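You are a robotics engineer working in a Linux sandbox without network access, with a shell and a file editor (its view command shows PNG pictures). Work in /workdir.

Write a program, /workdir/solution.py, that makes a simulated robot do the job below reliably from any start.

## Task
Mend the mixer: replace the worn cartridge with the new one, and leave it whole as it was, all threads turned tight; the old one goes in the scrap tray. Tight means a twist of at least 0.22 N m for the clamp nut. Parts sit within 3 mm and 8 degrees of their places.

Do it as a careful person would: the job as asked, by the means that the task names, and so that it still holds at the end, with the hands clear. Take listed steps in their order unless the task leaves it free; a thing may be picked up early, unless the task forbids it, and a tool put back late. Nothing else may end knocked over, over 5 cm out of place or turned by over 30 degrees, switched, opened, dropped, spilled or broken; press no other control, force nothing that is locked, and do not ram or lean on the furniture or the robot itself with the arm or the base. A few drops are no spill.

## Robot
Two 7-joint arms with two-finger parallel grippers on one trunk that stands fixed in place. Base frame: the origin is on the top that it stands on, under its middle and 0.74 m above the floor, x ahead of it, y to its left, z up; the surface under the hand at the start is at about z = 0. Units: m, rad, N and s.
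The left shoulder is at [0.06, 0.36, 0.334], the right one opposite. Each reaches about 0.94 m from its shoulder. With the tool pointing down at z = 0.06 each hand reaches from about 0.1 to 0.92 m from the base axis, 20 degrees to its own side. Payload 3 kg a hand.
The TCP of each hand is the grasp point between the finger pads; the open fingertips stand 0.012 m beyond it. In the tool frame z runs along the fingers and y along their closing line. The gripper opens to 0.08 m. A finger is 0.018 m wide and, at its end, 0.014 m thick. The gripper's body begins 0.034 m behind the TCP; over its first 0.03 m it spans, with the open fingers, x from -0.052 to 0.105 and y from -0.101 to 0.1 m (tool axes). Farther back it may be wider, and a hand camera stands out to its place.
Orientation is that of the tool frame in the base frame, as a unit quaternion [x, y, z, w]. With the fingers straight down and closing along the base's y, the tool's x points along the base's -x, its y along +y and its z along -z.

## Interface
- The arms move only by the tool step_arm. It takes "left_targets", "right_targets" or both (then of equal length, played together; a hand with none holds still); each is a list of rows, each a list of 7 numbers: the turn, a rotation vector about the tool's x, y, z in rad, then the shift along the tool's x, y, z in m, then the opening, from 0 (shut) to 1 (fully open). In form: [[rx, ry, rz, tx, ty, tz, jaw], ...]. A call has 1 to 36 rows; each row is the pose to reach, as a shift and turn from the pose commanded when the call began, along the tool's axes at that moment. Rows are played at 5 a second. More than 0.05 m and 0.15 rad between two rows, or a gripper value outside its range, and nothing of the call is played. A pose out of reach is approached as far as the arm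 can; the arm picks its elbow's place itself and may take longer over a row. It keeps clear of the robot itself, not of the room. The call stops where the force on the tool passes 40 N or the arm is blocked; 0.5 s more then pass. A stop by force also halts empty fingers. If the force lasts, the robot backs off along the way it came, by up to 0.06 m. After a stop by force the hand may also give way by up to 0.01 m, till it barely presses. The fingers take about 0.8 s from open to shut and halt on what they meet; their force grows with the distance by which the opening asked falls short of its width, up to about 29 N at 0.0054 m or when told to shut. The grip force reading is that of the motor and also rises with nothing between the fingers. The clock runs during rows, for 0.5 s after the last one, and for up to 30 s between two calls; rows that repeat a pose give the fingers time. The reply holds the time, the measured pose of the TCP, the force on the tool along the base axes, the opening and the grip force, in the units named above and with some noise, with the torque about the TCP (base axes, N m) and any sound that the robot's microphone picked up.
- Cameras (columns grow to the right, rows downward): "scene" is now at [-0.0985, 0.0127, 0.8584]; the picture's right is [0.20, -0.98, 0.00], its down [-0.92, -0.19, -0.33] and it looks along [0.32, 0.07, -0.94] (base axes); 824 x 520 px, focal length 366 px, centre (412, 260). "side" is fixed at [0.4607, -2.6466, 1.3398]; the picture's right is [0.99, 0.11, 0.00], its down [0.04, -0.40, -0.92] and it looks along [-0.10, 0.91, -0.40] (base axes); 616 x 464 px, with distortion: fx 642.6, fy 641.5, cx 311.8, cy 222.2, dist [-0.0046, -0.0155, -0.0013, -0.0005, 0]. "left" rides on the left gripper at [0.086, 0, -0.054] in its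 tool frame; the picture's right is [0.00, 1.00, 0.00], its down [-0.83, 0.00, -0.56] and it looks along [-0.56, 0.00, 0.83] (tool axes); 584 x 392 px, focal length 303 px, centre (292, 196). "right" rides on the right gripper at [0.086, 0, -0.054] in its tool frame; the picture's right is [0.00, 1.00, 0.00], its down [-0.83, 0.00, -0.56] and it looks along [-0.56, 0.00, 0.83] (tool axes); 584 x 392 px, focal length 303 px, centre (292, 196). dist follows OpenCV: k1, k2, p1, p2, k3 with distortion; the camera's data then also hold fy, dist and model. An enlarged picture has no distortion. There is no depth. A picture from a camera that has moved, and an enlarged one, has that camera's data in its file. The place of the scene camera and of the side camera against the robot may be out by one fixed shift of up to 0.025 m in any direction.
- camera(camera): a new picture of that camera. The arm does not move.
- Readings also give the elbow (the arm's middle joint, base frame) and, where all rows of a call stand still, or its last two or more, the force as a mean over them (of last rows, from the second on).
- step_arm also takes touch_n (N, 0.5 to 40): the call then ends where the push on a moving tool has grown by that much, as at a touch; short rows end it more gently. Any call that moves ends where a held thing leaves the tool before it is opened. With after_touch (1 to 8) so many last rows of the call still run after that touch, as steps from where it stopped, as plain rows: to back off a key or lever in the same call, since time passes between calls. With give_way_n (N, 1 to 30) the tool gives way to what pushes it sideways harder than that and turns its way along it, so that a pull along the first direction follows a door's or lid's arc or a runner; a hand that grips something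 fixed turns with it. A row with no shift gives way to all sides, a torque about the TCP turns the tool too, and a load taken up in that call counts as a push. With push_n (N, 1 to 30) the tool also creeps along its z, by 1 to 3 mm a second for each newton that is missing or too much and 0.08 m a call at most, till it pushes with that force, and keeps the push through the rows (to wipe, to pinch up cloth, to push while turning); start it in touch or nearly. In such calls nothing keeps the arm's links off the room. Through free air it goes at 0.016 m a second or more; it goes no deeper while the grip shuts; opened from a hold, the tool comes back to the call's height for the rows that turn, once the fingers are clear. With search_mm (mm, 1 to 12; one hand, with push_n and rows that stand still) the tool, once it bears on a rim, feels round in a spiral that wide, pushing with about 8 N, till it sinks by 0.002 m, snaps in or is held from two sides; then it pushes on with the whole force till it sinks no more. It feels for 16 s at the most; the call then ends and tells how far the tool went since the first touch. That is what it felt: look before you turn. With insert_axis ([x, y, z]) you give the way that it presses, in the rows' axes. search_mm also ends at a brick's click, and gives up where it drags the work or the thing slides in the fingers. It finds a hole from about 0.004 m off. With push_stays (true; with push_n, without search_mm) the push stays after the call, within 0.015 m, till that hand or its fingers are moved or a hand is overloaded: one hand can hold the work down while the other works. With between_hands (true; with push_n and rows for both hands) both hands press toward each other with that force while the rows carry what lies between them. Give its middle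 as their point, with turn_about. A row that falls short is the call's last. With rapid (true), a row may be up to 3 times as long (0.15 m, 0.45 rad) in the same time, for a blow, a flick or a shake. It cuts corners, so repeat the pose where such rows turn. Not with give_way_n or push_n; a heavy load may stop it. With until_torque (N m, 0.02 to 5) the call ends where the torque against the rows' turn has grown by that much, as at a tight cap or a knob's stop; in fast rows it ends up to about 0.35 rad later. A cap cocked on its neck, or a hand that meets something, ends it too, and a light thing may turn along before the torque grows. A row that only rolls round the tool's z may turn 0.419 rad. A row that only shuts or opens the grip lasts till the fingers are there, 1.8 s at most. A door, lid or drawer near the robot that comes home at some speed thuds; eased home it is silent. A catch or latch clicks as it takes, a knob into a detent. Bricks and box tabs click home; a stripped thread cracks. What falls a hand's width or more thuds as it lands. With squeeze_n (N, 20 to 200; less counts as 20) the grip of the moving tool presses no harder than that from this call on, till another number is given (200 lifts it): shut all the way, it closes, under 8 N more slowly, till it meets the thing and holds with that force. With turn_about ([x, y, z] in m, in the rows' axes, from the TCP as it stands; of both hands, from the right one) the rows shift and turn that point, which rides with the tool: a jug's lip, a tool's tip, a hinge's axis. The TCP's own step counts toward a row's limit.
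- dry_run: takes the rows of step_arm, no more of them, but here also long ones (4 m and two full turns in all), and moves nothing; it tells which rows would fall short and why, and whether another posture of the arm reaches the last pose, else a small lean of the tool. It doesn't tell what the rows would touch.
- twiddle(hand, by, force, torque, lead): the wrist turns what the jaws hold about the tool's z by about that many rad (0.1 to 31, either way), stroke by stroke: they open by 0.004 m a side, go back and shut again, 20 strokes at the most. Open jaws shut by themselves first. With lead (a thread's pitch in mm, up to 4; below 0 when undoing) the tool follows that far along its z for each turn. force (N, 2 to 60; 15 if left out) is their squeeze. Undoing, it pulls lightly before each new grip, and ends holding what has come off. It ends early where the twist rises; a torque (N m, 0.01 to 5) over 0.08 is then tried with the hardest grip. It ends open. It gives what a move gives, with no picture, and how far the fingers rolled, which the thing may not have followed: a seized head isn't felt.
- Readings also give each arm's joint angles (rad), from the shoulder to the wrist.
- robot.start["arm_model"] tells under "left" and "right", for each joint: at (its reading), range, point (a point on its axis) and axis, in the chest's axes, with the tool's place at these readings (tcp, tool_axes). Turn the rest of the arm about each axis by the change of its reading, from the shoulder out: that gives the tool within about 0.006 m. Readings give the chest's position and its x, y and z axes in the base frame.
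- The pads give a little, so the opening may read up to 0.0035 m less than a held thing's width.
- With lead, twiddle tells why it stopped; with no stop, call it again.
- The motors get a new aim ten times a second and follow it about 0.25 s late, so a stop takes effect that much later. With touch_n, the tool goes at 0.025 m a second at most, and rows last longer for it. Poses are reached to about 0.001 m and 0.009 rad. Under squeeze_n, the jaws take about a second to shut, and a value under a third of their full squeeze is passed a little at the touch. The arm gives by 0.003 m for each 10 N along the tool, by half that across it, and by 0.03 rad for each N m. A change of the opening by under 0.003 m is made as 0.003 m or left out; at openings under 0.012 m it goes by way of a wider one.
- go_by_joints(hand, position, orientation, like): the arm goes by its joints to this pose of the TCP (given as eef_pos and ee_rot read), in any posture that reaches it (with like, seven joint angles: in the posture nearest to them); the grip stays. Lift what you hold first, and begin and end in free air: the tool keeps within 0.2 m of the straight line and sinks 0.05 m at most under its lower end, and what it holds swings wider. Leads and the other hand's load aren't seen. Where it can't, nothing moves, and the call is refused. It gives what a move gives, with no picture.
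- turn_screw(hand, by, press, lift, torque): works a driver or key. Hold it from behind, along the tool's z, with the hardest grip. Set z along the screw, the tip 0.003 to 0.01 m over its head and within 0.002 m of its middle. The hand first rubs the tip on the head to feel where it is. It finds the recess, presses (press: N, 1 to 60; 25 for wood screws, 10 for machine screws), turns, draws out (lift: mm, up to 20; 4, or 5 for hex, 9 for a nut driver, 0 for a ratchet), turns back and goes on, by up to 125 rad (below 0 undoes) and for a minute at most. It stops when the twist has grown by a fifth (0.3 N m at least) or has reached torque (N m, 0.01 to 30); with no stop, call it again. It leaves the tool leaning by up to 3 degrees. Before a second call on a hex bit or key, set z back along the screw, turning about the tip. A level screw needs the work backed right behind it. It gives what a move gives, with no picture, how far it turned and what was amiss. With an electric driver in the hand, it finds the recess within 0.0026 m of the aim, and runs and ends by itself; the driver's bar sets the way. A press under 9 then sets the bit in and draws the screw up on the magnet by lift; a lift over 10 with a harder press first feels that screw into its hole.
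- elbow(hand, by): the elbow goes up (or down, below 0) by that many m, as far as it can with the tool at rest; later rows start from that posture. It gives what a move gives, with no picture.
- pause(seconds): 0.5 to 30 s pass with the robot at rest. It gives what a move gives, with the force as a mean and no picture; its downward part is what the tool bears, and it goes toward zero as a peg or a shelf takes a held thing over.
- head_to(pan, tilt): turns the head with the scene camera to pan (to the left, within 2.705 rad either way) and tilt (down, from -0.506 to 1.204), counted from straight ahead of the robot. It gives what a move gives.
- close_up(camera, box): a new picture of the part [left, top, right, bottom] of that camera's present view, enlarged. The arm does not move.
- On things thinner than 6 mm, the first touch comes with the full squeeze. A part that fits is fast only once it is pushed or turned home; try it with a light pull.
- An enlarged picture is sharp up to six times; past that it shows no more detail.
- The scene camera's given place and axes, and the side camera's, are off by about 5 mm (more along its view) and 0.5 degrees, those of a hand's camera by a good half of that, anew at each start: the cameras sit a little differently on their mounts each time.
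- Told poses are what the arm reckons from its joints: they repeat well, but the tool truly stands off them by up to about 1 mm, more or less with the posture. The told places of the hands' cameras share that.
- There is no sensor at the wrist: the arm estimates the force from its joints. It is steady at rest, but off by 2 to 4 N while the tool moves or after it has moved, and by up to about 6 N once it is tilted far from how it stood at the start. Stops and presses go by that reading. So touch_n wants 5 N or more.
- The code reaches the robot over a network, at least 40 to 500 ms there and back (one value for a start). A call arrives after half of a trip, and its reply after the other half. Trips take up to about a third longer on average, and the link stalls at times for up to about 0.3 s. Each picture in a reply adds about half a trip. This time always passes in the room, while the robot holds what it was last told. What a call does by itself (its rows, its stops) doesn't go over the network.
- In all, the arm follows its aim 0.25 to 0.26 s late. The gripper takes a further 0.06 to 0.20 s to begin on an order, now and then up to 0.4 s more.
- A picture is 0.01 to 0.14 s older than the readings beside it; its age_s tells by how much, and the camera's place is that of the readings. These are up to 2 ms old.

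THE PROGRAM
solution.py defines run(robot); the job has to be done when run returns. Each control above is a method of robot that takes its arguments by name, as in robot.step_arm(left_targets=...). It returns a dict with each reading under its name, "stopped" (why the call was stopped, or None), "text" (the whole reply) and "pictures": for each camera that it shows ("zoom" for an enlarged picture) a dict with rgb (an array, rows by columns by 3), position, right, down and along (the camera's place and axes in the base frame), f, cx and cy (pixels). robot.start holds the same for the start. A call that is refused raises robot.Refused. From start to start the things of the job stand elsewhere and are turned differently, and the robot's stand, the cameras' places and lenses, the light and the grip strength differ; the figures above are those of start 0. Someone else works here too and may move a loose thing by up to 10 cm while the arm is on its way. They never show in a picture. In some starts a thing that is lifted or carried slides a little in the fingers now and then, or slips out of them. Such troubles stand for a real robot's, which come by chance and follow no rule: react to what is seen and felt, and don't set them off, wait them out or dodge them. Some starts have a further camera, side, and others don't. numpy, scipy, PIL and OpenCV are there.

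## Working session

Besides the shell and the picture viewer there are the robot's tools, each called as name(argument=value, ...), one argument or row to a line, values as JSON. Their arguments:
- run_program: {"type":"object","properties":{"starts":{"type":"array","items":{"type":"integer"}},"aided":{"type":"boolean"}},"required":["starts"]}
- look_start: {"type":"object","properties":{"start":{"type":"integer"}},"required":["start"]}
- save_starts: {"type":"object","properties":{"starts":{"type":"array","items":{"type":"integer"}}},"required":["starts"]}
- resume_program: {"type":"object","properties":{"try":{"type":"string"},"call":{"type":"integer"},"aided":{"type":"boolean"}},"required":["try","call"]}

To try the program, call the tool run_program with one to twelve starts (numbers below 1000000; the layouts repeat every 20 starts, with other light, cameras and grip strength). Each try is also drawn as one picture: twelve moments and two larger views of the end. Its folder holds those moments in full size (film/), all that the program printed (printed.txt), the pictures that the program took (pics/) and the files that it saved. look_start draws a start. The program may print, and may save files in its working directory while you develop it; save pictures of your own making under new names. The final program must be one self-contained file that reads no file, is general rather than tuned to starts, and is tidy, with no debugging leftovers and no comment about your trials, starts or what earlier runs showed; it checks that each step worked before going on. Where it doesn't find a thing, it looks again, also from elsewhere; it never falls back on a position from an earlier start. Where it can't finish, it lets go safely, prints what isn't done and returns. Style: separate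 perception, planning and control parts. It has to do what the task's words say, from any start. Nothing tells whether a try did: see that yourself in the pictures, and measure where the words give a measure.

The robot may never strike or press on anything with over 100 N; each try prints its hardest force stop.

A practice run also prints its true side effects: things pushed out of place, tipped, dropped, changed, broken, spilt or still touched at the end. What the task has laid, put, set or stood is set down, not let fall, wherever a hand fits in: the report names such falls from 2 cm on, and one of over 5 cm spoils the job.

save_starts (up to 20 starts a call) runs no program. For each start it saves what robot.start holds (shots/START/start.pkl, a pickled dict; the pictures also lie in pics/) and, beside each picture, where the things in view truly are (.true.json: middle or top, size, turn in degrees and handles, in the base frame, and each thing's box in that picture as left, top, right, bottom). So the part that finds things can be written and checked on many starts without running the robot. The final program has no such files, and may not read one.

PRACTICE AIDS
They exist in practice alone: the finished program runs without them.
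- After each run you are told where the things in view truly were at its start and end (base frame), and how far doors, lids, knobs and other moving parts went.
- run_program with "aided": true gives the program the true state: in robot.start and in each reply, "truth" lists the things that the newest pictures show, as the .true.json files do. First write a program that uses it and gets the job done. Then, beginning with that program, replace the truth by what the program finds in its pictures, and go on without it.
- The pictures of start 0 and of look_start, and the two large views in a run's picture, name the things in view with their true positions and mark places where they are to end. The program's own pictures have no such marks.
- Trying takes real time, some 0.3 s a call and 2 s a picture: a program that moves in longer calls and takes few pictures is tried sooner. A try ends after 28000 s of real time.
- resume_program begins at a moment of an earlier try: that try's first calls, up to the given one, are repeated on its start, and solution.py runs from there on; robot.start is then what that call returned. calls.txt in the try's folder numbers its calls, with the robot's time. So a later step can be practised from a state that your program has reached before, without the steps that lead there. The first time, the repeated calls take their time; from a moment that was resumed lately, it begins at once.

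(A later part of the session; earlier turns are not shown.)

```bash
cd /workdir && cat src/10_head.py src/50_control.py
```

```text
"""Replace the worn cartridge of a basin mixer with the new one.

The mixer is taken apart from the top (lever, cover sleeve, clamp nut, pressure
ring), the worn cartridge goes into the scrap tray, and the mixer is built up
again round the new cartridge in the order of its leaflet.

Lengths are in metres and angles in radians, in the robot's base frame.
"""
import heapq
import re
from contextlib import suppress
from dataclasses import dataclass, field, replace
from functools import cached_property, lru_cache, partial

import cv2
import numpy as np
from scipy import ndimage
from scipy.optimize import least_squares
from scipy.spatial import ConvexHull
from scipy.spatial.transform import Rotation


class Trouble(Exception):
    """A step did not work."""


class Stopped(Trouble):
    """An arm met something, or fell short of where it was to go."""


class Unreachable(Trouble):
    """No arm has a way to any of the poses that would do."""


class Slipped(Trouble):
    """The part has left the fingers."""
# =============================================================================
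# Control: one arm's moves, grips and touches
# =============================================================================

class Arm:
    """One arm. Rows are counted from where the tool is measured to be, so that each call takes
    out what the last one left over."""
    ROWS_A_CALL = 22

    def __init__(self, robot, side):
        self.robot, self.side = robot, side
        self.sounds = ""
        self.read(robot.start)
        self.jaw = min(1.0, self.opening / FULL_OPENING)

    def read(self, reply):
        def reading(name):
            return reply[f"{self.side}_{name}"]

        self.tool = Pose(np.array(reading("eef_pos"), float),
                         Rotation.from_quat(reading("ee_rot")).as_matrix())
        self.opening, self.joints = reading("opening"), reading("joint angles")
        self.sounds += "".join(line for line in reply["text"].splitlines() if line.startswith("heard"))

    @property
    def stance(self):
        stance = stance_of(self.side, self.tool)
        stance[3] = self.joints[6] + wrap(stance[3] - self.joints[6])
        return stance

    @property
    def is_numb(self):
        """With the upper arm upright and turned about itself, forces are told poorly."""
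        return abs(self.joints[1]) < 0.3 and abs(self.joints[2]) > 0.4

    def call(self, control, **arguments):
        """Use one of the robot's controls. Gives why it stopped, or an empty text."""
        try:
            reply = getattr(self.robot, control)(**arguments)
        except self.robot.Refused as refusal:
            raise Trouble(f"the {self.side} arm refused a move: {refusal}") from refusal
        self.read(reply)
        stop = reply["stopped"] or ""
        if "left the tool" in stop:
            raise Slipped(f"a part slipped out of the {self.side} hand")
        if "out of reach" in reply["text"]:
            raise Stopped(f"the {self.side} arm fell short")
        return stop

    def rows(self, poses):
        """The rows for these poses, with turns that run on past half a turn."""
        rows, last = [], np.zeros(3)
        for pose in poses:
            step = self.tool.inverse() @ pose
            short = Rotation.from_matrix(step.axes).as_rotvec()
            long = short * (1 - 2 * np.pi / max(np.linalg.norm(short), 1e-9))
            last = short if np.linalg.norm(short - last) <= np.linalg.norm(long - last) else long
            rows.append([float(value) for value in (*last, *step.origin, self.jaw)])
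        return {f"{self.side}_targets": rows}

    def can_follow(self, poses):
        picks = np.unique(np.linspace(0, len(poses) - 1, 34).round().astype(int))
        try:
            return "fall short" not in self.robot.dry_run(**self.rows([poses[i] for i in picks]))["text"]
        except self.robot.Refused:
            return False

    def follow(self, poses, touch=None):
        """Go through these poses. With touch (N) the move ends at that push; tells whether it did."""
        options = {} if touch is None else {"touch_n": touch}
        for first in range(0, len(poses), self.ROWS_A_CALL):
            stop = self.call("step_arm", **self.rows(poses[first:first + self.ROWS_A_CALL]), **options)
            if "as much as was asked" in stop:
                return True
            if stop:
                raise Stopped(f"the {self.side} hand was stopped: {stop}")
        return False

    def travel(self, poses, opening=None):
        """Go through these poses and come to rest, opening an empty hand on the way."""
        if opening is not None:
            self.jaw = opening / FULL_OPENING
        self.follow(poses + poses[-1:] * 2)

    def line_to(self, goal, stride=0.025):
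        way, swing = goal.origin - self.tool.origin, turn_between(self.tool.axes, goal.axes)
        count = int(max(np.linalg.norm(way) / stride, np.linalg.norm(swing) / 0.1)) + 1
        return [self.tool.turned(share * swing).shifted(share * way)
                for share in np.arange(1, count + 1) / count]

    def move_to(self, goal, stride=0.025):
        self.travel(self.line_to(goal, stride))

    def feel_to(self, goal, force=7.0, stride=0.002):
        """Go slowly and straight toward a pose. Tells whether something stopped the tool."""
        return self.follow(self.line_to(goal, stride), force)

    def close_in(self, goal, steps=3):
        """Come to a pose along the tool, ending in short steps that each correct the last."""
        for left in range(steps, -1, -1):
            if self.feel_to(backed(goal, 0.003 * left), 14.0, 0.005):
                raise Trouble(f"the {self.side} hand met something on its way in")

    def set_opening(self, opening, wait=0):
        self.jaw = min(1.0, opening / FULL_OPENING)
        self.follow([self.tool] * (1 + wait))

    def press(self, force, **options):
        """Push along the tool with this force, standing still otherwise."""
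        self.call("step_arm", **self.rows([self.tool] * 5), push_n=force, **options)

    def press_and_twist(self, force, angles):
        """Push along the tool while it turns about its axis through these angles."""
        turns = [self.tool.turned(angle * self.tool.axes[:, 2]) for angle in angles]
        self.call("step_arm", **self.rows(turns), push_n=force)

    def twiddle(self, angle, pitch, torque):
        """Turn what is between the fingers along its thread (pitch in mm), with up to this torque.
        Gives the twist at which it stopped, or zero if it went all the way."""
        stop = self.call("twiddle", hand=self.side, by=angle, force=30, torque=torque,
                         lead=float(np.copysign(pitch, angle)))
        self.jaw = min(1.0, self.opening / FULL_OPENING)
        slipped = re.search(r"at about ([\d.]+) N m", stop)
        return torque if "torque asked for" in stop else float(slipped[1]) if slipped else 0.0

    def straighten(self):
        """Take the plainest posture on the spot, pointing down with the wrist untwisted."""
        distance, azimuth, height = self.stance[:3]
        tool = tool_at(self.side, [np.clip(distance, 0.36, 0.6), azimuth, height, 0, 0, 0])
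        self.call("go_by_joints", hand=self.side, position=[*map(float, tool.origin)],
                  orientation=[*map(float, Rotation.from_matrix(tool.axes).as_quat())],
                  like=[-HANDEDNESS[self.side] * float(azimuth), 0.0, 0.0, 2.5, 0.0, 0.9, 0.0])

    def pause(self, seconds):
        self.call("pause", seconds=seconds)
```

```bash
cd /workdir && cat src/60_hands.py
```

```text
# =============================================================================
# Skills: looking, taking, carrying and setting down
# =============================================================================

FIRM_PULL = 35.0   # N, more than any push fit holds


class Worker:
    """The robot at the bench: its arms, its cameras and what it knows."""

    def __init__(self, robot):
        self.world = World()
        self.arms = {side: Arm(robot, side) for side in SHOULDERS}
        self.cameras = {side: Camera(robot, side, lambda arm=arm: arm.tool)
                        for side, arm in self.arms.items()}
        self.cameras["scene"] = Camera(robot, "scene")
        self.arm = self.arms["right"]   # the one at work; the other rests
        self.load = self.held = None    # the part in its hand, and its pose in the tool frame
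        self.leads = {}                 # where to begin looking for parts whose pose is not sure
        self.barred = []                # moves on the way to which an arm was stopped

    # --- getting about -------------------------------------------------------

    def go(self, moves, back=HOVER):
        """Bring a hand to the first of these moves that it can get to, stopping short by back."""
        failed = list(self.barred)
        for move in moves:
            if len(failed) > 40:
                break
            if not any(move.is_like(other) for other in failed):
                self.take_turn(move.side)
                try:
                    if self.arrive(move, back):
                        return move
                except Stopped:
                    self.barred.append(move)
                    raise
                failed.append(move)
        self.barred.clear()
        raise Unreachable("no hand gets there")

    def arrive(self, move, back):
        """Travel there; an empty hand that is to work there comes anew if its arm is numb."""
        arrived = self.travel(move, back)
        if arrived and back and self.arm.is_numb and not self.load:
            self.unwind(self.arm)
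            return self.travel(move, back)
        return arrived

    def travel(self, move, back=0.0):
        arm, hover = self.arms[move.side], backed(move.tool, back)
        points = hand_cloud(move.opening)
        if self.load:
            points = np.vstack([points, self.held.outer(PARTS[self.load].shape.points[::3])])
        routes = ([arm.line_to(hover)] if close_to(arm.tool, hover, 0.02, 0.2) else
                  plan_routes(self.world.obstacles(), move.side, arm.stance, hover, points))
        work = [backed(move.tool, back / 2), move.tool]
        if move.shift is not None:
            work += [move.tool.shifted(share * move.shift) for share in (0.5, 1.0)]
        for route in routes:
            if arm.can_follow(route + work):
                arm.travel(route, None if self.load else move.opening)
                return True
        return False

    def rest(self, side):
        arm, move = self.arms[side], rest_move(side)
        if not close_to(arm.tool, move.tool, 0.02, 0.2) and not self.travel(move):
            self.unwind(arm)
            if not self.travel(move):
                raise Trouble(f"the {side} hand does not get clear")

    def unwind(self, arm):
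        """Lift an empty hand well over everything and straighten its arm."""
        arm.move_to(arm.tool.shifted(max(0.0, 0.33 - arm.tool.origin[2]) * UP))
        arm.straighten()

    def take_turn(self, side):
        """Let this arm work, with the other out of its way."""
        if self.arm.side != side:
            self.rest(self.arm.side)
            self.arm = self.arms[side]

    def look_from(self, sides, target, unlike=(), rise=HOVER + 0.01):
        now = {side: arm.tool for side, arm in self.arms.items()}
        return self.go(plan_looks(self.world, sides, target, now, unlike, rise), back=0.0)

    # --- looking -------------------------------------------------------------

    def view(self, point=None, size=0.0):
        return self.cameras[self.arm.side].view(point, size)

    def view_of(self, name, pose, margin=0.03):
        shape = PARTS[name].shape
        return self.view(pose.outer(shape.middle), np.max(shape.high - shape.low) + 2 * margin)

    def screens(self, *but):
        """What may stand between the working hand's camera and a thing."""
        hand = [(fingers(round(self.arm.opening + 0.0005 * bool(self.load), 3)), self.arm.tool)]
        if self.load and self.load not in but:
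            hand.append((PARTS[self.load].shape, self.arm.tool @ self.held))
        return self.world.sights(*but) + hand

    def calibrate(self, side):
        """Find how a hand's camera sits, from views of the mixer. The working hand's views also
        tell exactly where the mixer stands."""
        world, camera, tools, views = self.world, self.cameras[side], [], []
        leading = side == working_side(world)
        camera.mount = None
        for _ in range(3):
            target = world.mixer.shifted(0.05 * UP).origin
            tools.append(self.look_from([side], target, tools, rise=0.16).tool)
            views.append(self.view(target, 0.22))
            if leading and len(views) == 1:
                mixer = best_of(search(views[0], WHOLE_MIXER, [world.mixer], 0.04,
                                       LEVEL * [1, 1, 8, 1, 1, 1], step=0.004, swing=0.1), MAYBE)
                if mixer is None:
                    raise Trouble("the hand camera does not show the mixer")
                world.mixer = Pose.level(mixer.origin * [1, 1, 0], mixer.heading)
        doubt = (0.005, 0.005, 0.03) if leading else (0.001, 0.001, 0.003)
        mount, mixer, support = fit_mount(views, world, doubt)
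        if support < (0.55 if leading else SURE):
            raise Trouble(f"the {side} hand's views of the mixer do not agree")
        camera.mount = mount
        if leading:
            world.mixer = mixer

    def ready_camera(self, side):
        """Calibrate this hand's camera before its first use. Tells whether the hand had to move."""
        needed = self.cameras[side].mount is None
        if needed:
            self.calibrate(side)
        return needed

    def survey(self):
        """Look over the bench from the head with both arms at rest; find the tray again."""
        for side in self.arms:
            self.rest(side)
        world, scene = self.world, self.cameras["scene"]
        view = scene.view()
        world.leaflet = find_leaflet(view, world.sights("leaflet")) or world.leaflet
        world.tray = find_tray(view, world.sights("tray", "leaflet")) or world.tray
        world.bench, world.bare = bench_maps(view, world)
        return view

    def wide_views(self, lead):
        """Views of the bench for as long as they are wanted: over the lead, from the head, and
        from all round the mixer."""
        middle = self.world.mixer.origin
        if lead is not None:
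            self.look_with_any(lead * [1, 1, 0], rise=0.24)
            yield self.view()
        whole = self.survey()
        yield self.cameras["scene"].view(middle, 0.5)
        yield whole
        for angle in headings(6):
            with suppress(Trouble):
                self.look_with_any(middle + 0.16 * unit(angle), rise=0.24)
                yield self.view()

    def look_with_any(self, target, unlike=(), rise=HOVER + 0.01):
        """Bring a hand with a calibrated camera over a point."""
        while self.ready_camera(self.look_from(ranked_sides(self.world), target, unlike, rise).side):
            pass

    def inspect(self, name, spot):
        """Look at a spot closely, from as many sides as it takes. Gives the part's pose or None."""
        world, tools, views = self.world, [], []
        aloft = np.linalg.norm((spot - world.mixer.origin)[:2]) < 0.03
        target = spot * [1, 1, 0] + (world.summit if aloft else PARTS[name].shape.middle[2]) * UP
        for count in range(1, 5):
            self.look_with_any(target, tools, HOVER + (0.03 if aloft else 0.015))
            tools.append(self.arm.tool)
            views.append(self.view(target, 0.17 if name == "lever" else 0.13))
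            merit, poses = examine(views, world, name, target, self.screens(name))
            if merit < (MAYBE if count < 3 else SURE):
                return None
            pose = replace(poses[-1], origin=np.mean([pose.origin for pose in poses], 0))
            target, lead = pose.outer(PARTS[name].shape.middle), np.inf
            if name == "new" and pose.tilt < 0.6:
                angle, lead = turn_to_tab(views, poses, world.sights("leaflet", name))
                pose = pose.turned(angle * pose.axes[:, 2])
            plain = pose.tilt < 0.03 and not aloft and name != "new"
            if merit >= SURE and (plain or count > 1) and (lead > 6 or count == 4):
                return pose
        return None

    def locate(self, name):
        """Make sure of where a loose part is, searching for it if need be."""
        world = self.world
        if name in world.loose and name not in self.leads:
            return
        lead, known = self.leads.get(name), world.loose.pop(name, None)
        if lead is not None:
            world.strangers.append(lead * [1, 1, 0])
        world.strangers.append(world.mixer.origin + (world.summit - 0.02) * UP)
        pose = None if known is None else self.inspect(name, lead)
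        if pose is None:
            pose = self.hunt(name, lead)
        world.strangers.clear()
        world.loose[name] = pose
        self.leads.pop(name, None)

    def hunt(self, name, lead):
        tried = []
        for view in self.wide_views(lead):
            for sighting in find_anywhere(view, self.world, name, self.screens(name))[:3]:
                spot = sighting.pose.outer(PARTS[name].shape.middle)
                if sighting.merit >= MAYBE and all(np.linalg.norm(spot - old) > 0.015 for old in tried):
                    tried.append(spot)
                    with suppress(Trouble):
                        pose = self.inspect(name, spot)
                        if pose is not None:
                            return pose
        raise Trouble(f"the {PARTS[name].title} is nowhere to be seen")

    def doubt(self, name, place):
        self.leads[name] = np.array(place, float)

    def is_holding(self):
        return self.load is not None and self.arm.opening > PARTS[self.load].width - 0.01

    def check_hold(self):
        """See how the part sits in the hand now."""
        name, arm = self.load, self.arm
        if not self.is_holding():
            raise Slipped(f"the {PARTS[name].title} is not in the hand")
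        held = find_in_hand(self.view_of(name, arm.tool @ self.held, 0.018), name, arm.tool,
                            self.held, self.screens(name))
        self.held = self.held if held is None else held

    # --- taking and setting down ---------------------------------------------

    def close_on(self, name):
        self.arm.set_opening(0.0)
        if abs(self.arm.opening - PARTS[name].width) > 0.005:
            raise Trouble(f"the fingers did not close on the {PARTS[name].title}")

    def grip(self, name, pose):
        self.close_on(name)
        self.note_held(name, pose)

    def note_held(self, name, pose):
        held = self.arm.tool.inverse() @ pose
        self.load = name
        self.held = held.shifted([0.0, -held.outer(PARTS[name].waists[0] * UP)[1], 0.0])
        self.world.loose.pop(name, None)

    def comes_free(self, force, way=UP):
        """Whether what is in the fingers follows them under a pull of no more than this."""
        return not self.arm.feel_to(self.arm.tool.shifted(0.014 * way), force, 0.001)

    def lift_clear(self, way=UP):
        """Draw the held part this way until it is free of the mixer or off the bench."""
        part, arm = PARTS[self.load], self.arm
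        if not self.comes_free(FIRM_PULL, way):
            self.let_go()
            raise Trouble(f"the {part.title} does not come free")
        pose = arm.tool @ self.held
        aloft = np.linalg.norm((pose.origin - self.world.mixer.origin)[:2]) < 0.03
        rise = (self.world.summit + 0.015 if aloft else HOVER) - part.lowest(pose)
        arm.move_to(arm.tool.shifted(max(rise, 0.001) * way), 0.012)
        self.check_hold()

    def draw_out(self, name):
        """Slide a part that no hand can take to where there is more room round it."""
        middle = self.world.loose[name].outer(PARTS[name].shape.middle)
        self.doubt(name, middle)
        move = self.go(plan_drags(self.world, name))
        arm = self.arm
        arm.close_in(backed(move.tool, 0.006), steps=1)
        arm.feel_to(arm.tool.shifted(-0.014 * UP))
        self.doubt(name, middle + 0.8 * move.shift)
        arm.follow([pose.shifted(-0.002 * UP)   # the arm's give makes that a light pressure
                    for pose in arm.line_to(arm.tool.shifted(move.shift), 0.004)])
        arm.move_to(backed(arm.tool, HOVER), 0.015)

    def pick_up(self, name, takers, to_fit=False):
        world = self.world
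        for _ in range(7):
            self.locate(name)
            pose = world.loose[name]
            try:
                move = self.go(plan_grasps(world, name, takers, to_fit))
            except Unreachable:
                self.draw_out(name)
                continue
            if self.ready_camera(move.side):
                continue
            seen = find_again(self.view_of(name, pose), name, pose, self.screens(name))
            self.doubt(name, pose.outer(PARTS[name].shape.middle))
            if seen is not None and close_to(seen, pose, 0.012, 0.25):
                self.arm.close_in(seen @ pose.inverse() @ move.tool)
                self.grip(name, seen)
                aloft = seen.origin[2] > 0.06
                return self.lift_clear(UP if aloft else -move.tool.axes[:, 2])
        raise Trouble(f"there is no getting hold of the {PARTS[name].title}")

    def put_down(self, spots, is_ready):
        """Set the held part on one of the spots that spots() gives. is_ready(view, place) looks at
        the place from above, and notes what it sees."""
        name, arm = self.load, self.arm
        for _ in range(5):
            move = self.go(plan_puts(self.world, arm.side, name, self.held, spots(), arm.tool))
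            place = (move.tool @ self.held).outer(PARTS[name].shape.middle[2] * UP)
            if is_ready(self.view(), place * [1, 1, 0]):
                break
        else:
            raise Trouble(f"there is no free place for the {PARTS[name].title}")
        self.check_hold()
        floor = self.world.floor(place)
        tool = move.tool.shifted((floor - PARTS[name].lowest(move.tool @ self.held)) * UP)
        if arm.feel_to(backed(tool, 0.02), 12.0, 0.005):
            self.world.strangers.append(place * [1, 1, 0])
            raise Trouble(f"something is in the way of the {PARTS[name].title}")
        arm.feel_to(tool.shifted(-0.004 * UP))
        self.let_go()

    def let_go(self):
        """Open the fingers, a crack at first so that the part settles between them, and back off."""
        name, arm = self.load, self.arm
        pose = arm.tool @ self.held
        self.load = None
        self.world.loose[name] = pose
        self.doubt(name, pose.outer(PARTS[name].shape.middle))
        if pose.tilt > 0.1:
            arm.set_opening(PARTS[name].width + 0.005, wait=4)
        arm.set_opening(finger_room(name)[0])
        arm.move_to(backed(arm.tool, HOVER), 0.015)

    def confirm(self, name):
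        """See whether a part that was let go stands where it was left."""
        pose = self.world.loose[name]
        if pose.tilt < 0.1:
            upright = Pose.level([*pose.origin[:2], self.world.floor(pose.origin)], pose.heading)
            seen = find_again(self.view_of(name, upright), name, upright, self.screens(name))
            if seen is not None:
                self.world.loose[name] = seen
                del self.leads[name]

    def put_on_bench(self, takers):
        """Set the held part down, as near upright as can be, for the first of these hands."""
        name, world = self.load, self.world

        def is_free(view, place):
            screens = self.screens("tray", "leaflet", *world.loose)
            if is_bare(view, place, PARTS[name].radius + 0.012, screens):
                return True
            world.strangers.append(place)
            return False

        self.put_down(partial(bench_spots, world, name, {self.arm.side, *takers[:1]}), is_free)
        self.confirm(name)

    def put_in_tray(self):
        name, world = self.load, self.world

        def has_stayed(view, _):
            tray = find_tray(view, self.screens("tray"))
            if tray is None:
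                raise Trouble("the tray is not where it was")
            stayed = np.linalg.norm(tray.origin - world.tray.origin) < 0.008
            world.tray = tray
            return stayed

        self.put_down(partial(tray_spots, world), has_stayed)
        self.confirm(name)

    def recover(self):
        """After a trouble, get the hand free: set down what it still holds, or note where that
        may have fallen."""
        arm = self.arm
        if self.load:
            arm.pause(1.5)
        if self.is_holding():
            self.lift_clear()
            return self.put_on_bench([working_side(self.world)])
        if self.load:
            self.doubt(self.load, arm.tool.origin)
            self.load = None
        arm.set_opening(max(arm.opening, 0.02) + 0.016 if arm.opening > 0.01 else 0.0)
        if arm.tool.origin[2] < 0.15:
            arm.move_to(backed(arm.tool, HOVER), 0.015)

    def give_up(self):
        """Set down whatever is still held, right where the hand is, and get the hand clear."""
        arm = self.arm
        with suppress(Trouble):
            if self.is_holding():
                arm.feel_to(arm.tool.shifted(-arm.tool.origin[2] * UP), stride=0.004)
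                self.let_go()
        with suppress(Trouble):
            self.rest(arm.side)
```

```bash
cd /workdir && cat src/70_job.py
```

```text
# =============================================================================
# The job
# =============================================================================

NUT_PITCH = 1.5            # mm
THREAD = 0.004             # how far above its seat the nut rests when it is off its thread
NUT_TORQUE = 0.4           # N m, what the nut is tightened with
TIGHT = 0.3                # N m, with a margin over the 0.22 that count as tight
STROKE, STROKES = 2.4, 18  # the angle of one stroke on the nut, and how many are tried
PUSH_FITS = ("sleeve", "lever")
TRIES = 10


class Job(Worker):
    """The steps of mending the mixer."""

    def steps(self):
        """(what is to be done, how) in order."""
        yield "find the mixer, the tray and the new cartridge", self.get_bearings
        for name in reversed(STACK):
            yield f"take off the {PARTS[name].title}", partial(self.set_aside, name)
        yield "put the worn cartridge in the scrap tray", self.scrap
        for name in ("new", *STACK):
            yield f"fit the {PARTS[name].title}", partial(self.fit, name)
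        yield "see that the worn cartridge is in the tray, and clear the hands", self.finish

    def persist(self, step):
        """Do a step; after a trouble, free the hand and take the step up from where things stand."""
        for attempt in range(1, TRIES + 1):
            try:
                if attempt > 1:
                    self.recover()
                return step()
            except Trouble as trouble:
                if attempt == TRIES:
                    raise
                print(f"trying again: {trouble}")

    def get_bearings(self):
        world, scene = self.world, self.cameras["scene"]
        for side in self.arms:
            self.rest(side)
        scene.mount = None
        view = scene.view()
        seen = find_mixer(view)
        if seen is None:
            raise Trouble("the mixer is not to be seen")
        world.mixer = Pose.level(seen.origin * [1, 1, 0], seen.heading)
        world.fitted = ["old", *STACK]
        world.leaflet = find_leaflet(view, world.sights("leaflet"))
        self.calibrate(working_side(world))
        scene.mount = Pose((world.mixer.origin - seen.origin) @ view.told.axes, np.eye(3))
        self.survey()
        view = scene.view(world.mixer.origin, 0.6)
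        new = best_of(find_anywhere(view, world, "new", world.sights("new")), MAYBE)
        if new is None:
            self.locate("new")
        else:
            world.loose["new"] = new
            self.doubt("new", new.outer(PARTS["new"].shape.middle))

    # --- taking apart --------------------------------------------------------

    def reach_round(self, name, rise=0.0):
        """Bring the working hand's open fingers round a part on the mixer."""
        side = working_side(self.world)
        move = self.go(plan_removals(self.world, side, name, self.arms[side].tool))
        self.arm.close_in(move.tool.shifted(rise * UP))

    def take_off(self, name):
        """Take the topmost part off the mixer."""
        if name == "nut":
            self.reach_round(name, THREAD)
            self.unscrew()
        else:
            self.reach_round(name)
            self.grip(name, self.world.seat(name))
        self.world.fitted.remove(name)
        self.lift_clear()

    def turn_nut(self, angle, torque):
        """One stroke of the hand that is round the nut. Gives the twist that ended it, if any.
        Short strokes about the wrist's middle leave the arm's posture as it is."""
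        arm, part = self.arm, PARTS["nut"]
        place = self.world.seat("nut").origin + (THREAD + part.grip) * UP
        start = Pose(place, tool_axes(bearing(place - SHOULDERS[arm.side]) + angle / 2))
        stances = stances_along([arm.stance, stance_of(arm.side, start)])
        arm.set_opening(part.width + 0.012)
        arm.travel([arm.tool] + [tool_at(arm.side, stance) for stance in stances])
        arm.close_in(start, steps=0)
        return arm.twiddle(angle, NUT_PITCH, torque)

    def unscrew(self):
        """Undo the nut stroke by stroke, until it follows a light pull."""
        arm, part = self.arm, PARTS["nut"]
        for stroke in range(1, STROKES + 1):
            self.turn_nut(-STROKE, 2 * NUT_TORQUE)
            if stroke % 3 == 0 or arm.opening < part.width + 0.003:
                self.close_on("nut")
                if self.comes_free(14.0):
                    return self.note_held("nut", Pose.level(arm.tool.origin - part.grip * UP))
        raise Trouble("the clamp nut does not come off its thread")

    def note_if_threaded(self):
        """A nut that has dropped back on its thread may have caught in it."""
        world = self.world
        self.locate("nut")
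        nut, resting = world.loose["nut"], world.seat("nut").shifted(THREAD / 2 * UP)
        if np.linalg.norm(nut.origin - resting.origin) < THREAD and nut.tilt < 0.1:
            self.note_fitted("nut")

    def is_set_aside(self, name):
        """Whether a part is off the mixer and out of the tray."""
        self.locate(name)
        middle = self.world.loose[name].outer(PARTS[name].shape.middle)
        return self.world.floor(middle) == 0.0 and middle[2] < 0.05

    def set_aside(self, name):
        takers = [working_side(self.world)]
        if name == "nut" and name not in self.world.fitted:
            self.note_if_threaded()
        if name in self.world.fitted:
            self.take_off(name)
            self.put_on_bench(takers)
        if not self.is_set_aside(name):
            self.pick_up(name, takers)
            self.put_on_bench(takers)
            if not self.is_set_aside(name):
                raise Trouble(f"the {PARTS[name].title} is not on the bench")

    def in_tray(self, name):
        self.locate(name)
        points = self.world.tray.inner(self.world.loose[name].outer(PARTS[name].shape.points))
        return (np.abs(points[:, :2]).max(0) < TRAY.high[:2]).all() and points[:, 2].min() < 0.012

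    def scrap(self):
        """Stand the worn cartridge in the tray, by way of the bench if no hand reaches both."""
        for _ in range(5):
            self.survey()
            if self.world.tray is None:
                raise Trouble("the scrap tray is not to be seen")
            takers = tray_takers(self.world)
            if "old" in self.world.fitted:
                self.take_off("old")
            else:
                self.pick_up("old", takers)
            if self.arm.side in takers:
                self.put_in_tray()
                if self.in_tray("old"):
                    return
            else:
                self.put_on_bench(takers)
        raise Trouble("the worn cartridge does not get into the tray")

    # --- putting together ----------------------------------------------------

    def fit(self, name):
        """Take a part, standing it up or handing it over first if need be, and fit it."""
        world, side = self.world, working_side(self.world)
        if name in world.fitted:
            self.take_off(name)
            self.put_on_bench([side])
        for _ in range(6):
            self.pick_up(name, [side], to_fit=True)
            if self.arm.side == side and plan_fittings(world, side, name, self.held):
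                self.insert(name)
                return self.check_seated(name)
            self.put_on_bench([side])
        raise Trouble(f"there is no hold on the {PARTS[name].title} with which to fit it")

    def foot_height(self):
        """How far the held part is above its seat."""
        return (self.arm.tool @ self.held).origin[2] - PARTS[self.load].seat

    def insert(self, name):
        world, arm, part = self.world, self.arm, PARTS[name]
        moves = rank_at_mixer(world, name, plan_fittings(world, arm.side, name, self.held), arm.tool)
        above = (world.summit + 0.015 - part.seat) * UP
        move = self.go((replace(move, tool=move.tool.shifted(above)) for move in moves), back=0.0)
        self.check_hold()
        seated = min((move.tool for move in plan_fittings(world, arm.side, name, self.held) or [move]),
                     key=lambda tool: np.linalg.norm(turn_between(tool.axes, arm.tool.axes)))
        arm.sounds = ""
        self.slide_on(name, seated)
        if name in PUSH_FITS:
            self.press_home()
        self.let_go()
        if name == "nut":
            self.screw_down()

    def slide_on(self, name, seated):
        """Lower the part over the mixer until it bears on its seat, its catch or its thread."""
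        arm, part = self.arm, PARTS[name]
        slack = {"nut": 0.0065, "sleeve": 0.006, "lever": 0.005}.get(name, 0.0025)
        for rise in (0.008, 0.005, 0.002):
            if arm.feel_to(seated.shifted((part.entry - part.seat + rise) * UP), 10.0, 0.004):
                break
        for _ in range(4):
            arm.feel_to(arm.tool.shifted(-(self.foot_height() + 0.004) * UP))
            if self.foot_height() > slack:
                self.check_hold()
            if self.foot_height() <= slack:
                return
            if name == "new" and self.foot_height() < 0.008:
                arm.press_and_twist(6.0, 0.16 * np.sin(np.linspace(0, 2 * np.pi, 21)))
            else:
                arm.press(9.0, search_mm=4)
        raise Trouble(f"the {part.title} does not go on")

    def press_home(self):
        for force in (15, 22, 30, 30):
            if "snap" not in self.arm.sounds:
                self.arm.press(force)
        if "snap" not in self.arm.sounds:
            raise Trouble(f"the {PARTS[self.load].title} does not snap home")

    def screw_down(self):
        """Turn the nut, which rests on its thread, until two strokes running end tight."""
        arm, tight = self.arm, 0
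        self.note_fitted("nut")
        self.reach_round("nut", THREAD)
        for _ in range(STROKES):
            tight = tight + 1 if self.turn_nut(STROKE, NUT_TORQUE) >= TIGHT else 0
            if tight == 2:
                arm.set_opening(finger_room("nut")[0])
                return arm.move_to(backed(arm.tool, HOVER), 0.015)
        raise Trouble("the clamp nut does not get tight")

    def check_seated(self, name):
        seat = self.world.seat(name)
        sighting = measure_on_mixer(self.view_of(name, seat, 0.02), name, seat, self.screens(name))
        if sighting.merit < MAYBE or not close_to(sighting.pose, seat, 0.003, 0.1):
            raise Trouble(f"the {PARTS[name].title} is not on its seat")
        self.note_fitted(name)

    def note_fitted(self, name):
        self.world.loose.pop(name, None)
        self.leads.pop(name, None)
        if name not in self.world.fitted:
            self.world.fitted.append(name)

    def finish(self):
        world = self.world
        tray = world.tray
        self.survey()
        if np.linalg.norm(world.tray.origin - tray.origin) > 0.015:
            self.doubt("old", world.tray.origin)
        if not self.in_tray("old"):
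            self.scrap()
        for side in self.arms:
            self.rest(side)


def run(robot):
    job = Job(robot)
    steps = list(job.steps())
    for index, (_, step) in enumerate(steps):
        try:
            job.persist(step)
        except Trouble as trouble:
            with suppress(Trouble):
                job.recover()
            job.give_up()
            print(f"Stopped: {trouble}. Not done:", "; ".join(what for what, _ in steps[index:]))
            return
    print("The mixer is whole again, and the worn cartridge is in the scrap tray.")
```

```bash
cd /workdir && cat src/40_reach.py src/45_plan.py
```

```text
# =============================================================================
# Planning: reach, clearance and routes
# =============================================================================

REACH = (0.305, 0.76)          # of the wrist from its shoulder, seen from above
TWIST_RANGE = (-2.0, 1.85)     # of the last joint, as far as the elbow stays up
HANDEDNESS = {"left": 1, "right": -1}
FULL_OPENING = 0.08
HOVER = 0.08                   # how far back from its work a hand arrives and looks
TRAVEL_HEIGHT = 0.078          # whatever travels stays above all that stands loose on the bench
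TOUCHING, ROOMY = 0.0015, 0.02


@dataclass(frozen=True)
class Move:
    """A pose for a hand to work in, and how wide its fingers are as it comes and goes."""
    side: str
    tool: Pose
    opening: float
    shift: np.ndarray = None   # the way that it is then to go, if any

    def is_like(self, other):
        return self.side == other.side and close_to(self.tool, other.tool, 0.03, 0.3)


def close_to(pose, other, distance, angle):
    return (np.linalg.norm(pose.origin - other.origin) < distance
            and np.linalg.norm(turn_between(pose.axes, other.axes)) < angle)


def tool_axes(yaw, pitch=0.0, roll=0.0):
    """At zero the tool points down and its camera looks along x. Pitch raises the camera."""
    return Rotation.from_euler("ZXY", [yaw, roll, np.pi + pitch]).as_matrix()


def yaw_of(tool):
    return bearing(tool.axes[:, 1]) - np.pi / 2


def backed(tool, distance):
    return tool.shifted(-distance * tool.axes[:, 2])


def stance_of(side, tool):
    """A tool pose as seen from the shoulder: distance, bearing, height, twist, pitch and roll."""
    way, (x_up, y_up, z_up) = tool.origin - SHOULDERS[side], tool.axes[2]
    twist = HANDEDNESS[side] * wrap(yaw_of(tool) - bearing(way))
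    return np.array([np.hypot(*way[:2]), bearing(way), way[2], twist, np.arctan2(x_up, -z_up),
                     np.arcsin(np.clip(y_up, -1, 1))])


def tool_at(side, stance):
    distance, azimuth, height, twist, pitch, roll = stance
    return Pose(SHOULDERS[side] + distance * unit(azimuth) + height * UP,
                tool_axes(azimuth + HANDEDNESS[side] * twist, pitch, roll))


def rest_move(side):
    return Move(side, tool_at(side, [0.38, 0.32 * HANDEDNESS[side], 0.38, 0, 0, 0]), FULL_OPENING)


def strain(side, tool):
    """How awkward a pose is for this arm; infinite where it is out of reach."""
    distance, _, _, twist, _, _ = stance_of(side, backed(tool, HINGE_BACK))
    if not (REACH[0] <= distance <= REACH[1] and TWIST_RANGE[0] <= twist <= TWIST_RANGE[1]):
        return np.inf
    return (0.02 * twist ** 2 + 0.1 * ramp(abs(twist), 1.55, 2.0)
            + 0.2 * ramp(distance, REACH[0] + 0.04, REACH[0]) + 0.2 * ramp(distance, 0.66, REACH[1]))


@lru_cache(maxsize=64)
def cloud(shape):
    return np.vstack([shape.points, shape.skin[0]])


@lru_cache(maxsize=64)
def hand_cloud(opening):
    """Points all over the hand, in the tool frame."""
    return np.vstack([cloud(fingers(opening)), cloud(HAND), cloud(WRIST)])


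@lru_cache(maxsize=1)
def hand_corners():
    """The points of the hand that can be its lowest."""
    points = hand_cloud(FULL_OPENING)
    return points[ConvexHull(points).vertices]


@lru_cache(maxsize=64)
def corridor(opening):
    """Points that the hand passes on its way in from its hover pose."""
    return np.vstack([hand_cloud(opening), hand_cloud(opening)[::3] - HOVER * UP]
                     + [fingers(opening).points - back * UP for back in (0.012, 0.025, 0.04)])


def forearm_cloud(side, tool):
    """Points all over the forearm, as it stands with the elbow up."""
    pivot, along = backed(tool, HINGE_BACK).origin, tool.axes[:, 2]
    home = SHOULDERS[side] - pivot
    slope = np.interp(np.hypot(*home[:2]), REACH, (1.1, 0.45))
    to_elbow = np.cos(slope) * unit(bearing(home)) + np.sin(slope) * UP
    level = np.cross(to_elbow, UP)
    hinge = np.cross(along, to_elbow) + 1e-6 * level
    hinge *= np.sign(hinge @ level) / np.linalg.norm(hinge)
    forearm = Pose(pivot + HINGE_OFFSET * np.cross(hinge, along),
                   np.column_stack([to_elbow, hinge, np.cross(to_elbow, hinge)]))
    return forearm.outer(cloud(FOREARM))


def gaps(obstacles, points, enough=ROOMY):
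    """The least distance of the points from each obstacle, counted up to enough."""
    least = np.full(len(obstacles), enough)
    for index, (shape, pose) in enumerate(obstacles):
        local = pose.inner(points)
        near = ((local > shape.low - enough) & (local < shape.high + enough)).all(1)
        if near.any():
            least[index] = min(enough, shape.distance(local[near]).min())
    return least


def crowding(obstacles, points):
    """A cost for coming near things; infinite where the points touch one, or the bench."""
    if points[:, 2].min() < TOUCHING:
        return np.inf
    room = gaps(obstacles, points)
    return np.inf if (room < TOUCHING).any() else 0.4 * np.sum((1 - room / ROOMY) ** 3)


def but_trunk(obstacles):
    return [thing for thing in obstacles if thing[0] not in (MAST, ARM_COLUMN)]


def crowding_of(obstacles, move, hand=corridor):
    """The cost of a move for what the hand and the forearm come near."""
    return (crowding(obstacles, move.tool.outer(hand(move.opening)))
            + crowding(but_trunk(obstacles), forearm_cloud(move.side, move.tool)))


def cheapest_first(offers, surcharge):
    """The options of (cost, option) pairs, in the order of cost plus surcharge. The surcharge is
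    only worked out as far as needed; an infinite one rules an option out."""
    waiting = []
    for index, (cost, option) in enumerate(sorted(offers, key=lambda offer: offer[0])):
        while waiting and waiting[0][0] <= cost + 0.03:
            yield heapq.heappop(waiting)[2]
        total = cost + surcharge(option) if cost < np.inf else cost
        if total < np.inf:
            heapq.heappush(waiting, (total, index, option))
    yield from (option for _, _, option in sorted(waiting))


def stances_along(corners, stride=0.03, swing=0.12):
    """Stances in short steps through these corners, without the first."""
    steps = []
    for start, end in zip(corners, corners[1:]):
        out, round_, up, twist, pitch, roll = np.abs(end - start)
        count = max(np.linalg.norm([out, round_ * max(start[0], end[0]), up]) / stride,
                    np.linalg.norm([round_ + twist, pitch, roll]) / swing)
        steps += list(np.linspace(start, end, int(np.ceil(count)) + 1)[1:])
    return steps


def plan_routes(obstacles, side, start, goal, points):
    """Ways from a stance to a tool pose: up, across as low as the things on the way allow, and
    down. points: the hand and its load, in the tool frame. The robot minds its own trunk."""
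    obstacles, end = but_trunk(obstacles), stance_of(side, goal)
    lower, higher = sorted([start[2], end[2]])

    def clouds(stances):
        tools = [tool_at(side, stance) for stance in stances]
        return np.vstack([tool.outer(points) for tool in tools]
                         + [forearm_cloud(side, tool) for tool in tools])

    def raise_clear(track):
        """Lift a level track until the way is free. Gives how far that is over both its ends."""
        swept = clouds([track[0], *stances_along(track, 0.02, 0.15)])
        for rise in np.arange(max(0.0, TRAVEL_HEIGHT - swept[:, 2].min()), 0.3, 0.012):
            if (gaps(obstacles, swept + rise * UP) >= wanted).all():
                track[:, 2] += rise
                upright = stances_along([start, track[0]]) + stances_along([track[-1], end])
                free = (gaps(obstacles, clouds([end, *upright])) >= np.minimum(wanted, 0.004)).all()
                return max(0.0, track[0, 2] - higher) if free and track[0, 2] < 0.45 else np.inf
        return np.inf

    wanted = np.minimum(*(gaps(obstacles, clouds([stance])) for stance in (start, end))) - 0.002
    turn_first, turn_last = np.r_[start[:3], end[3:]], np.r_[end[:3], start[3:]]
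    farther, nearer = ((start + end) / 2 + [out, 0, 0, 0, 0, 0] for out in (0.07, -0.08))
    nearer[0] = max(nearer[0], REACH[0] + 0.01)
    offers = []
    for cost, height in [(0.0, higher)] + [(0.2, lower)] * int(higher > lower + 0.05):
        for rank, between in enumerate(([], [turn_first], [turn_last], [nearer], [farther])):
            track = np.array([start, *between, end])
            track[:, 2] = height
            offers.append((cost + 0.03 * rank, track))
    for track in cheapest_first(offers, raise_clear):
        yield [tool_at(side, stance) for stance in stances_along([start, *track, end])]
# =============================================================================
# Planning: where to look from, how to take a part, and where to set it down
# =============================================================================

PITCHES = np.radians(np.arange(-36, 73, 4))
LOOK_OFFSETS = np.array([(0, 0, 0), (-0.02, 0, 0.04), (-0.04, 0, 0.09), (-0.1, 0, 0.06), (-0.2, 0, 0.12),
                         (0, 0.05, 0.03), (0, -0.05, 0.03), (0, 0.11, 0.08), (0, -0.11, 0.08)])
SPOT_GRID = lattice(np.arange(0.08, 0.6, 0.02), np.arange(-0.5, 0.5, 0.02), [0.0])


def ranked_sides(world):
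    """The hands, first the one that has the mixer best within its reach."""
    return sorted(SHOULDERS, key=lambda side: (
        not 0.36 < np.linalg.norm(world.mixer.origin - SHOULDERS[side]) < 0.66, side == "left"))


def working_side(world):
    return ranked_sides(world)[0]


def finger_room(name):
    """The openings with which to come to a part, the wider one first."""
    return [min(FULL_OPENING, PARTS[name].width + spare) for spare in (0.028, 0.012)]


def plan_looks(world, sides, target, now, unlike=(), rise=HOVER + 0.01):
    """Poses from which a hand's camera has a clear view of a point. now: the hands' poses.
    unlike: poses whose direction of view is not to be repeated."""
    obstacles, offers = world.obstacles(), []
    for side in sides:
        for yaw in headings(16):
            alike = sum(ramp(abs(wrap(yaw - yaw_of(tool))), 1.4, 0.0) for tool in unlike)
            turning = 0.02 * abs(wrap(yaw - yaw_of(now[side])))
            for offset in LOOK_OFFSETS:
                tool = Pose(target + turn(yaw * UP) @ offset + rise * UP, tool_axes(yaw))
                cost = 0.3 * sides.index(side) + 2 * alike + turning + 3 * np.linalg.norm(offset)
                offers.append((cost + strain(side, tool), Move(side, tool, FULL_OPENING)))
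    patch = target + 0.02 * unit(headings(8))
    screens = [thing for thing in obstacles if thing[0] is not STRANGER
               and gaps([thing], target[None])[0] > 0.004]

    def surcharge(move):
        eye = move.tool.outer(HAND_CAMERA)
        hidden = np.any([shape.hides(pose.inner(patch), pose.inner(eye))
                         for shape, pose in screens], 0)
        return 3 * crowding_of(obstacles, move, hand_cloud) + hidden.mean()

    return cheapest_first(offers, surcharge)


def lean_of(held):
    """How far a held part's axis is turned about the closing line from a straight hold."""
    return float(np.arctan2(-held.axes[0, 2], -held.axes[2, 2]))


def layings(name, held):
    """The pitches at which a held part can be set on a floor so that it comes to rest, as
    (cost, pitch, quarter turns from upright). Gravity does what the hand cannot."""
    part, lean = PARTS[name], lean_of(held)
    pitches = np.append(PITCHES, np.clip(-lean, PITCHES[0], PITCHES[-1]))
    ups = np.stack([np.sin(pitches), 0 * pitches, -np.cos(pitches)])
    room = (hand_corners() @ ups).min(0) - (held.outer(part.shape.points) @ ups).min(0)
    tilts = np.abs(wrap(pitches + lean))
    quarters = np.rint(tilts / (np.pi / 2))
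    askew = np.abs(tilts - quarters * np.pi / 2)
    steady = (room > TOUCHING) & (askew < np.where(quarters == 0, part.topple, 0.24))
    costs = quarters * (1 + askew) + askew + 0.15 * np.abs(pitches)
    return sorted(zip(costs[steady], pitches[steady], quarters[steady]))


def straight_holds(name, pose):
    """Tool poses that hold a part along its axis."""
    return [pose @ Pose(PARTS[name].grip * UP, tool_axes(angle)) for angle in headings(36)]


def slanted_holds(name, pose):
    """Tool poses with the closing line square to a part's axis and about level, as (cost, pose)."""
    level = np.cross(UP, pose.axes[:, 2]) + 1e-3 * pose.axes[:, 1]
    for angle in bearing(level @ pose.axes) + headings(24):
        closing = pose.axes @ unit(angle)
        roll = np.arcsin(np.clip(closing[2], -1, 1))
        for pitch in PITCHES if abs(roll) < 0.3 else ():
            axes = tool_axes(bearing(closing) - np.pi / 2, pitch, roll)
            for rank, height in enumerate(PARTS[name].waists):
                for back in (0.0, 0.004, 0.008):
                    cost = 0.1 + 0.05 * rank + 10 * back + 0.1 * abs(pitch) + 0.5 * abs(roll)
                    yield cost, backed(Pose(pose.outer(height * UP), axes), back)


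def plan_fittings(world, side, name, held):
    """Poses of the hand in which the part that it holds is on its seat."""
    if held.axes[2, 2] > -0.97:
        return []
    angles = [0.0] if PARTS[name].keyed else headings(36)
    tools = [world.seat(name).turned(angle * UP) @ held.inverse() for angle in angles]
    return [Move(side, tool, finger_room(name)[0]) for tool in tools if strain(side, tool) < np.inf]


def rank_at_mixer(world, name, moves, now):
    """These moves of a hand at the mixer, the roomiest first."""
    obstacles = world.obstacles(name, "body", *world.fitted)
    offers = [(strain(move.side, move.tool) + 0.02 * abs(wrap(yaw_of(move.tool) - yaw_of(now))), move)
              for move in moves]
    return cheapest_first(offers, partial(crowding_of, obstacles))


def can_close(name, pose, tool, opening):
    """Whether the fingers get to the part's round side without meeting the rest of it."""
    part = [(PARTS[name].shape, pose)]
    return (gaps(part, tool.outer(corridor(opening)))[0] >= TOUCHING
            and gaps(part, tool.outer(cloud(fingers(PARTS[name].width + 0.005))))[0] >= TOUCHING)


def plan_removals(world, side, name, now):
    """Holds on a part that sits on its seat."""
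    seat, opening = world.seat(name), finger_room(name)[0]
    tools = [tool for tool in straight_holds(name, seat)
             if name != "lever" or abs(tool.axes[:, 0] @ seat.axes[:, 0]) > 0.98]
    return rank_at_mixer(world, name, [Move(side, tool, opening) for tool in tools], now)


def plan_grasps(world, name, takers, to_fit=False):
    """Holds on a loose part. Best are those with which one of the takers can fit it or stand it
    upright at once, then those that bring it nearer to that."""
    pose, offers = world.loose[name], []
    holds = [(0.0, tool) for tool in straight_holds(name, pose)] if pose.tilt < 0.6 else []
    for cost, tool in holds + list(slanted_holds(name, pose)):
        if tool.outer(hand_corners())[:, 2].min() < TOUCHING:
            continue
        held, straight = tool.inverse() @ pose, cost == 0.0
        strains = {side: strain(side, tool) for side in SHOULDERS}
        ways = layings(name, held) if min(strains.values()) < np.inf else []
        for side in SHOULDERS if ways else ():
            total = cost + strains[side] + ways[0][0] + (0.6 * (side != takers[0]) if side in takers
                                                         else 1.0)
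            if to_fit and straight and side in takers:
                fittings = plan_fittings(world, side, name, held) if PARTS[name].keyed else None
                total += -2.0 if fittings is None else min(
                    [0.0] + [strain(side, fitting.tool) - 2.0 for fitting in fittings])
            if straight and PARTS[name].keyed:
                total += 0.1 * abs(held.heading)
            offers += [(total + 0.15 * rank, Move(side, tool, opening))
                       for rank, opening in enumerate(finger_room(name))]
    obstacles = world.obstacles(name)

    def surcharge(move):
        closes = can_close(name, pose, move.tool, move.opening)
        return crowding_of(obstacles, move) if closes else np.inf

    return cheapest_first(offers, surcharge)


def cramp(obstacles, points):
    """How hemmed in these points are. Tall things keep a hand off from farther."""
    sway = [0.12 if pose.outer(shape.points)[:, 2].max() > 0.06 else 0.04 for shape, pose in obstacles]
    return np.sum(ramp(gaps(obstacles, points, 0.12), np.array(sway), 0.0) ** 2)


def ways_out(obstacles, points):
    """Level shifts along which these points slide freely to more room, as (cost, shift)."""
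    least, before = np.minimum(gaps(obstacles, points), 0.002) - 0.001, cramp(obstacles, points)
    for way in unit(headings(16)):
        for shift in np.outer([0.08, 0.05, 0.025], way):
            swept = np.vstack([points + share * shift for share in (0.1, 0.25, 0.5, 0.75, 1.0)])
            cost = cramp(obstacles, points + shift) - before
            if cost < -0.05 and (gaps(obstacles, swept) >= least).all():
                yield cost, shift
                break


def plan_drags(world, name):
    """Moves that set the shut fingers on top of a part, to draw it out into the open."""
    part, pose, obstacles, offers = PARTS[name], world.loose[name], world.obstacles(name), []
    points = cloud(part.shape)
    round_ = pose.outer(points[np.hypot(*points.T[:2]) < part.radius + 1e-4])
    top = round_[round_[:, 2] > round_[:, 2].max() - 0.0015]
    stances = [(0.1 * abs(pitch), tool_axes(yaw, pitch)) for yaw in headings(16)
               for pitch in (0.0, -0.25, -0.45, 0.4, 0.8, 1.1)]
    for way_cost, shift in ways_out(obstacles, pose.outer(points[::3]) + 0.002 * UP):
        for share in (0.0, 0.5, 1.0):
            touch = (1 - share) * top.mean(0) + share * top[np.argmax(top @ shift)]
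            for cost, axes in stances:
                tips = fingers(0.0).points @ axes.T
                tool = Pose(touch - tips[tips[:, 2] < tips[:, 2].min() + 0.001].mean(0), axes)
                offers += [(way_cost + cost + 0.2 * share + 0.1 * rank
                            + max(strain(side, tool), strain(side, tool.shifted(shift))),
                            Move(side, tool, 0.0, shift))
                           for rank, side in enumerate(ranked_sides(world))]

    def surcharge(move):
        cost = crowding_of(obstacles, move)
        for share in (0.5, 1.0) if cost < np.inf else ():
            cost += crowding_of(obstacles, replace(move, tool=move.tool.shifted(share * move.shift)))
        return 0.3 * cost

    return cheapest_first(offers, surcharge)


def bench_spots(world, name, sides):
    """Roomy places on the bare bench, near the mixer and well within these hands' reach, as
    (cost, place)."""
    things = world.obstacles(name) + [(WHOLE_MIXER, world.mixer)]
    room = np.min([shape.distance(pose.inner(SPOT_GRID + height * UP)) for shape, pose in things
                   for height in (0.005, 0.04)], 0) - PARTS[name].radius
    cells = np.rint((SPOT_GRID[:, :2] - [MAP_X[0], MAP_Y[0]]) / MAP_CELL).astype(int)
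    bare = world.bare[cells[:, 0], cells[:, 1]] - PARTS[name].radius
    from_mixer = np.linalg.norm(SPOT_GRID - world.mixer.origin, axis=1)
    from_trunk = np.min([shape.distance(pose.inner(SPOT_GRID)) for shape, pose in TRUNK], 0)
    costs = (2 * from_mixer + 0.8 * ramp(room, 0.06, 0.01) ** 2 + 0.3 * ramp(bare, 0.03, 0.0)
             + 0.2 * ramp(from_trunk, 0.15, 0.05))
    if world.leaflet is not None:
        costs += 0.6 * ramp(world.leaflet.inner(SPOT_GRID)[:, 0], -0.02, 0.08)
    costs[(room < 0.012) | (bare < 0.0) | (from_mixer < 0.11)] = np.inf
    for side in sides:
        distance = np.linalg.norm(SPOT_GRID - SHOULDERS[side], axis=1)
        costs += 0.4 * ramp(distance, 0.37, REACH[0]) + 0.4 * ramp(distance, 0.62, REACH[1])
        costs[(distance < REACH[0] + 0.015) | (distance > REACH[1] - 0.04)] = np.inf
    return [(costs[i], SPOT_GRID[i]) for i in np.argsort(costs)[:60] if costs[i] < np.inf]


def tray_spots(world):
    """Places on the tray's floor, the middle first, as (cost, place)."""
    shifts = lattice([-0.022, 0.0, 0.022], [-0.018, 0.0, 0.018], [TRAY_FLOOR])
    return [(8 * np.hypot(*shift[:2]), world.tray.outer(shift)) for shift in shifts]


def plan_puts(world, side, name, held, spots, now):
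    """Poses of the hand in which the part that it holds touches down on one of these spots."""
    part, offers = PARTS[name], []
    ways = layings(name, held)
    for way_cost, pitch, quarters in ways[:2] + ways[3:8:2]:
        for yaw in headings(24):
            tool = Pose(np.zeros(3), tool_axes(yaw, pitch))
            pose = tool @ held
            foot = np.r_[pose.outer(part.shape.middle[2] * UP)[:2], part.lowest(pose)]
            cost = way_cost + 0.02 * abs(wrap(yaw - yaw_of(now)))
            if part.keyed and quarters == 0:
                cost += 0.05 * abs(wrap(pose.heading - world.mixer.heading))
            for spot_cost, spot in spots:
                move = Move(side, tool.shifted(spot - foot), finger_room(name)[1])
                # A part left lying is best taken again from either side, with the wrist half turned
                crosswise = 0.3 * abs(np.cos(stance_of(side, move.tool)[3])) * (quarters > 0)
                offers.append((cost + spot_cost + crosswise + strain(side, move.tool), move))
    obstacles = world.obstacles(name)
    load = held.outer(part.shape.points)

    def surcharge(move):
        placed = move.tool.outer(load)
        placed[:, 2] = np.maximum(placed[:, 2], placed[:, 2].min() + 0.008)
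        return (crowding_of(obstacles, replace(move, opening=finger_room(name)[0]))
                + crowding(obstacles, placed))

    return cheapest_first(offers, surcharge)


def tray_takers(world):
    """The hands that can stand a cartridge in the tray, the working hand first."""
    held = Pose(PARTS["old"].grip * UP, tool_axes(0.0))
    return [side for side in ranked_sides(world) if next(plan_puts(
        world, side, "old", held, tray_spots(world), rest_move(side).tool), None) is not None]
```

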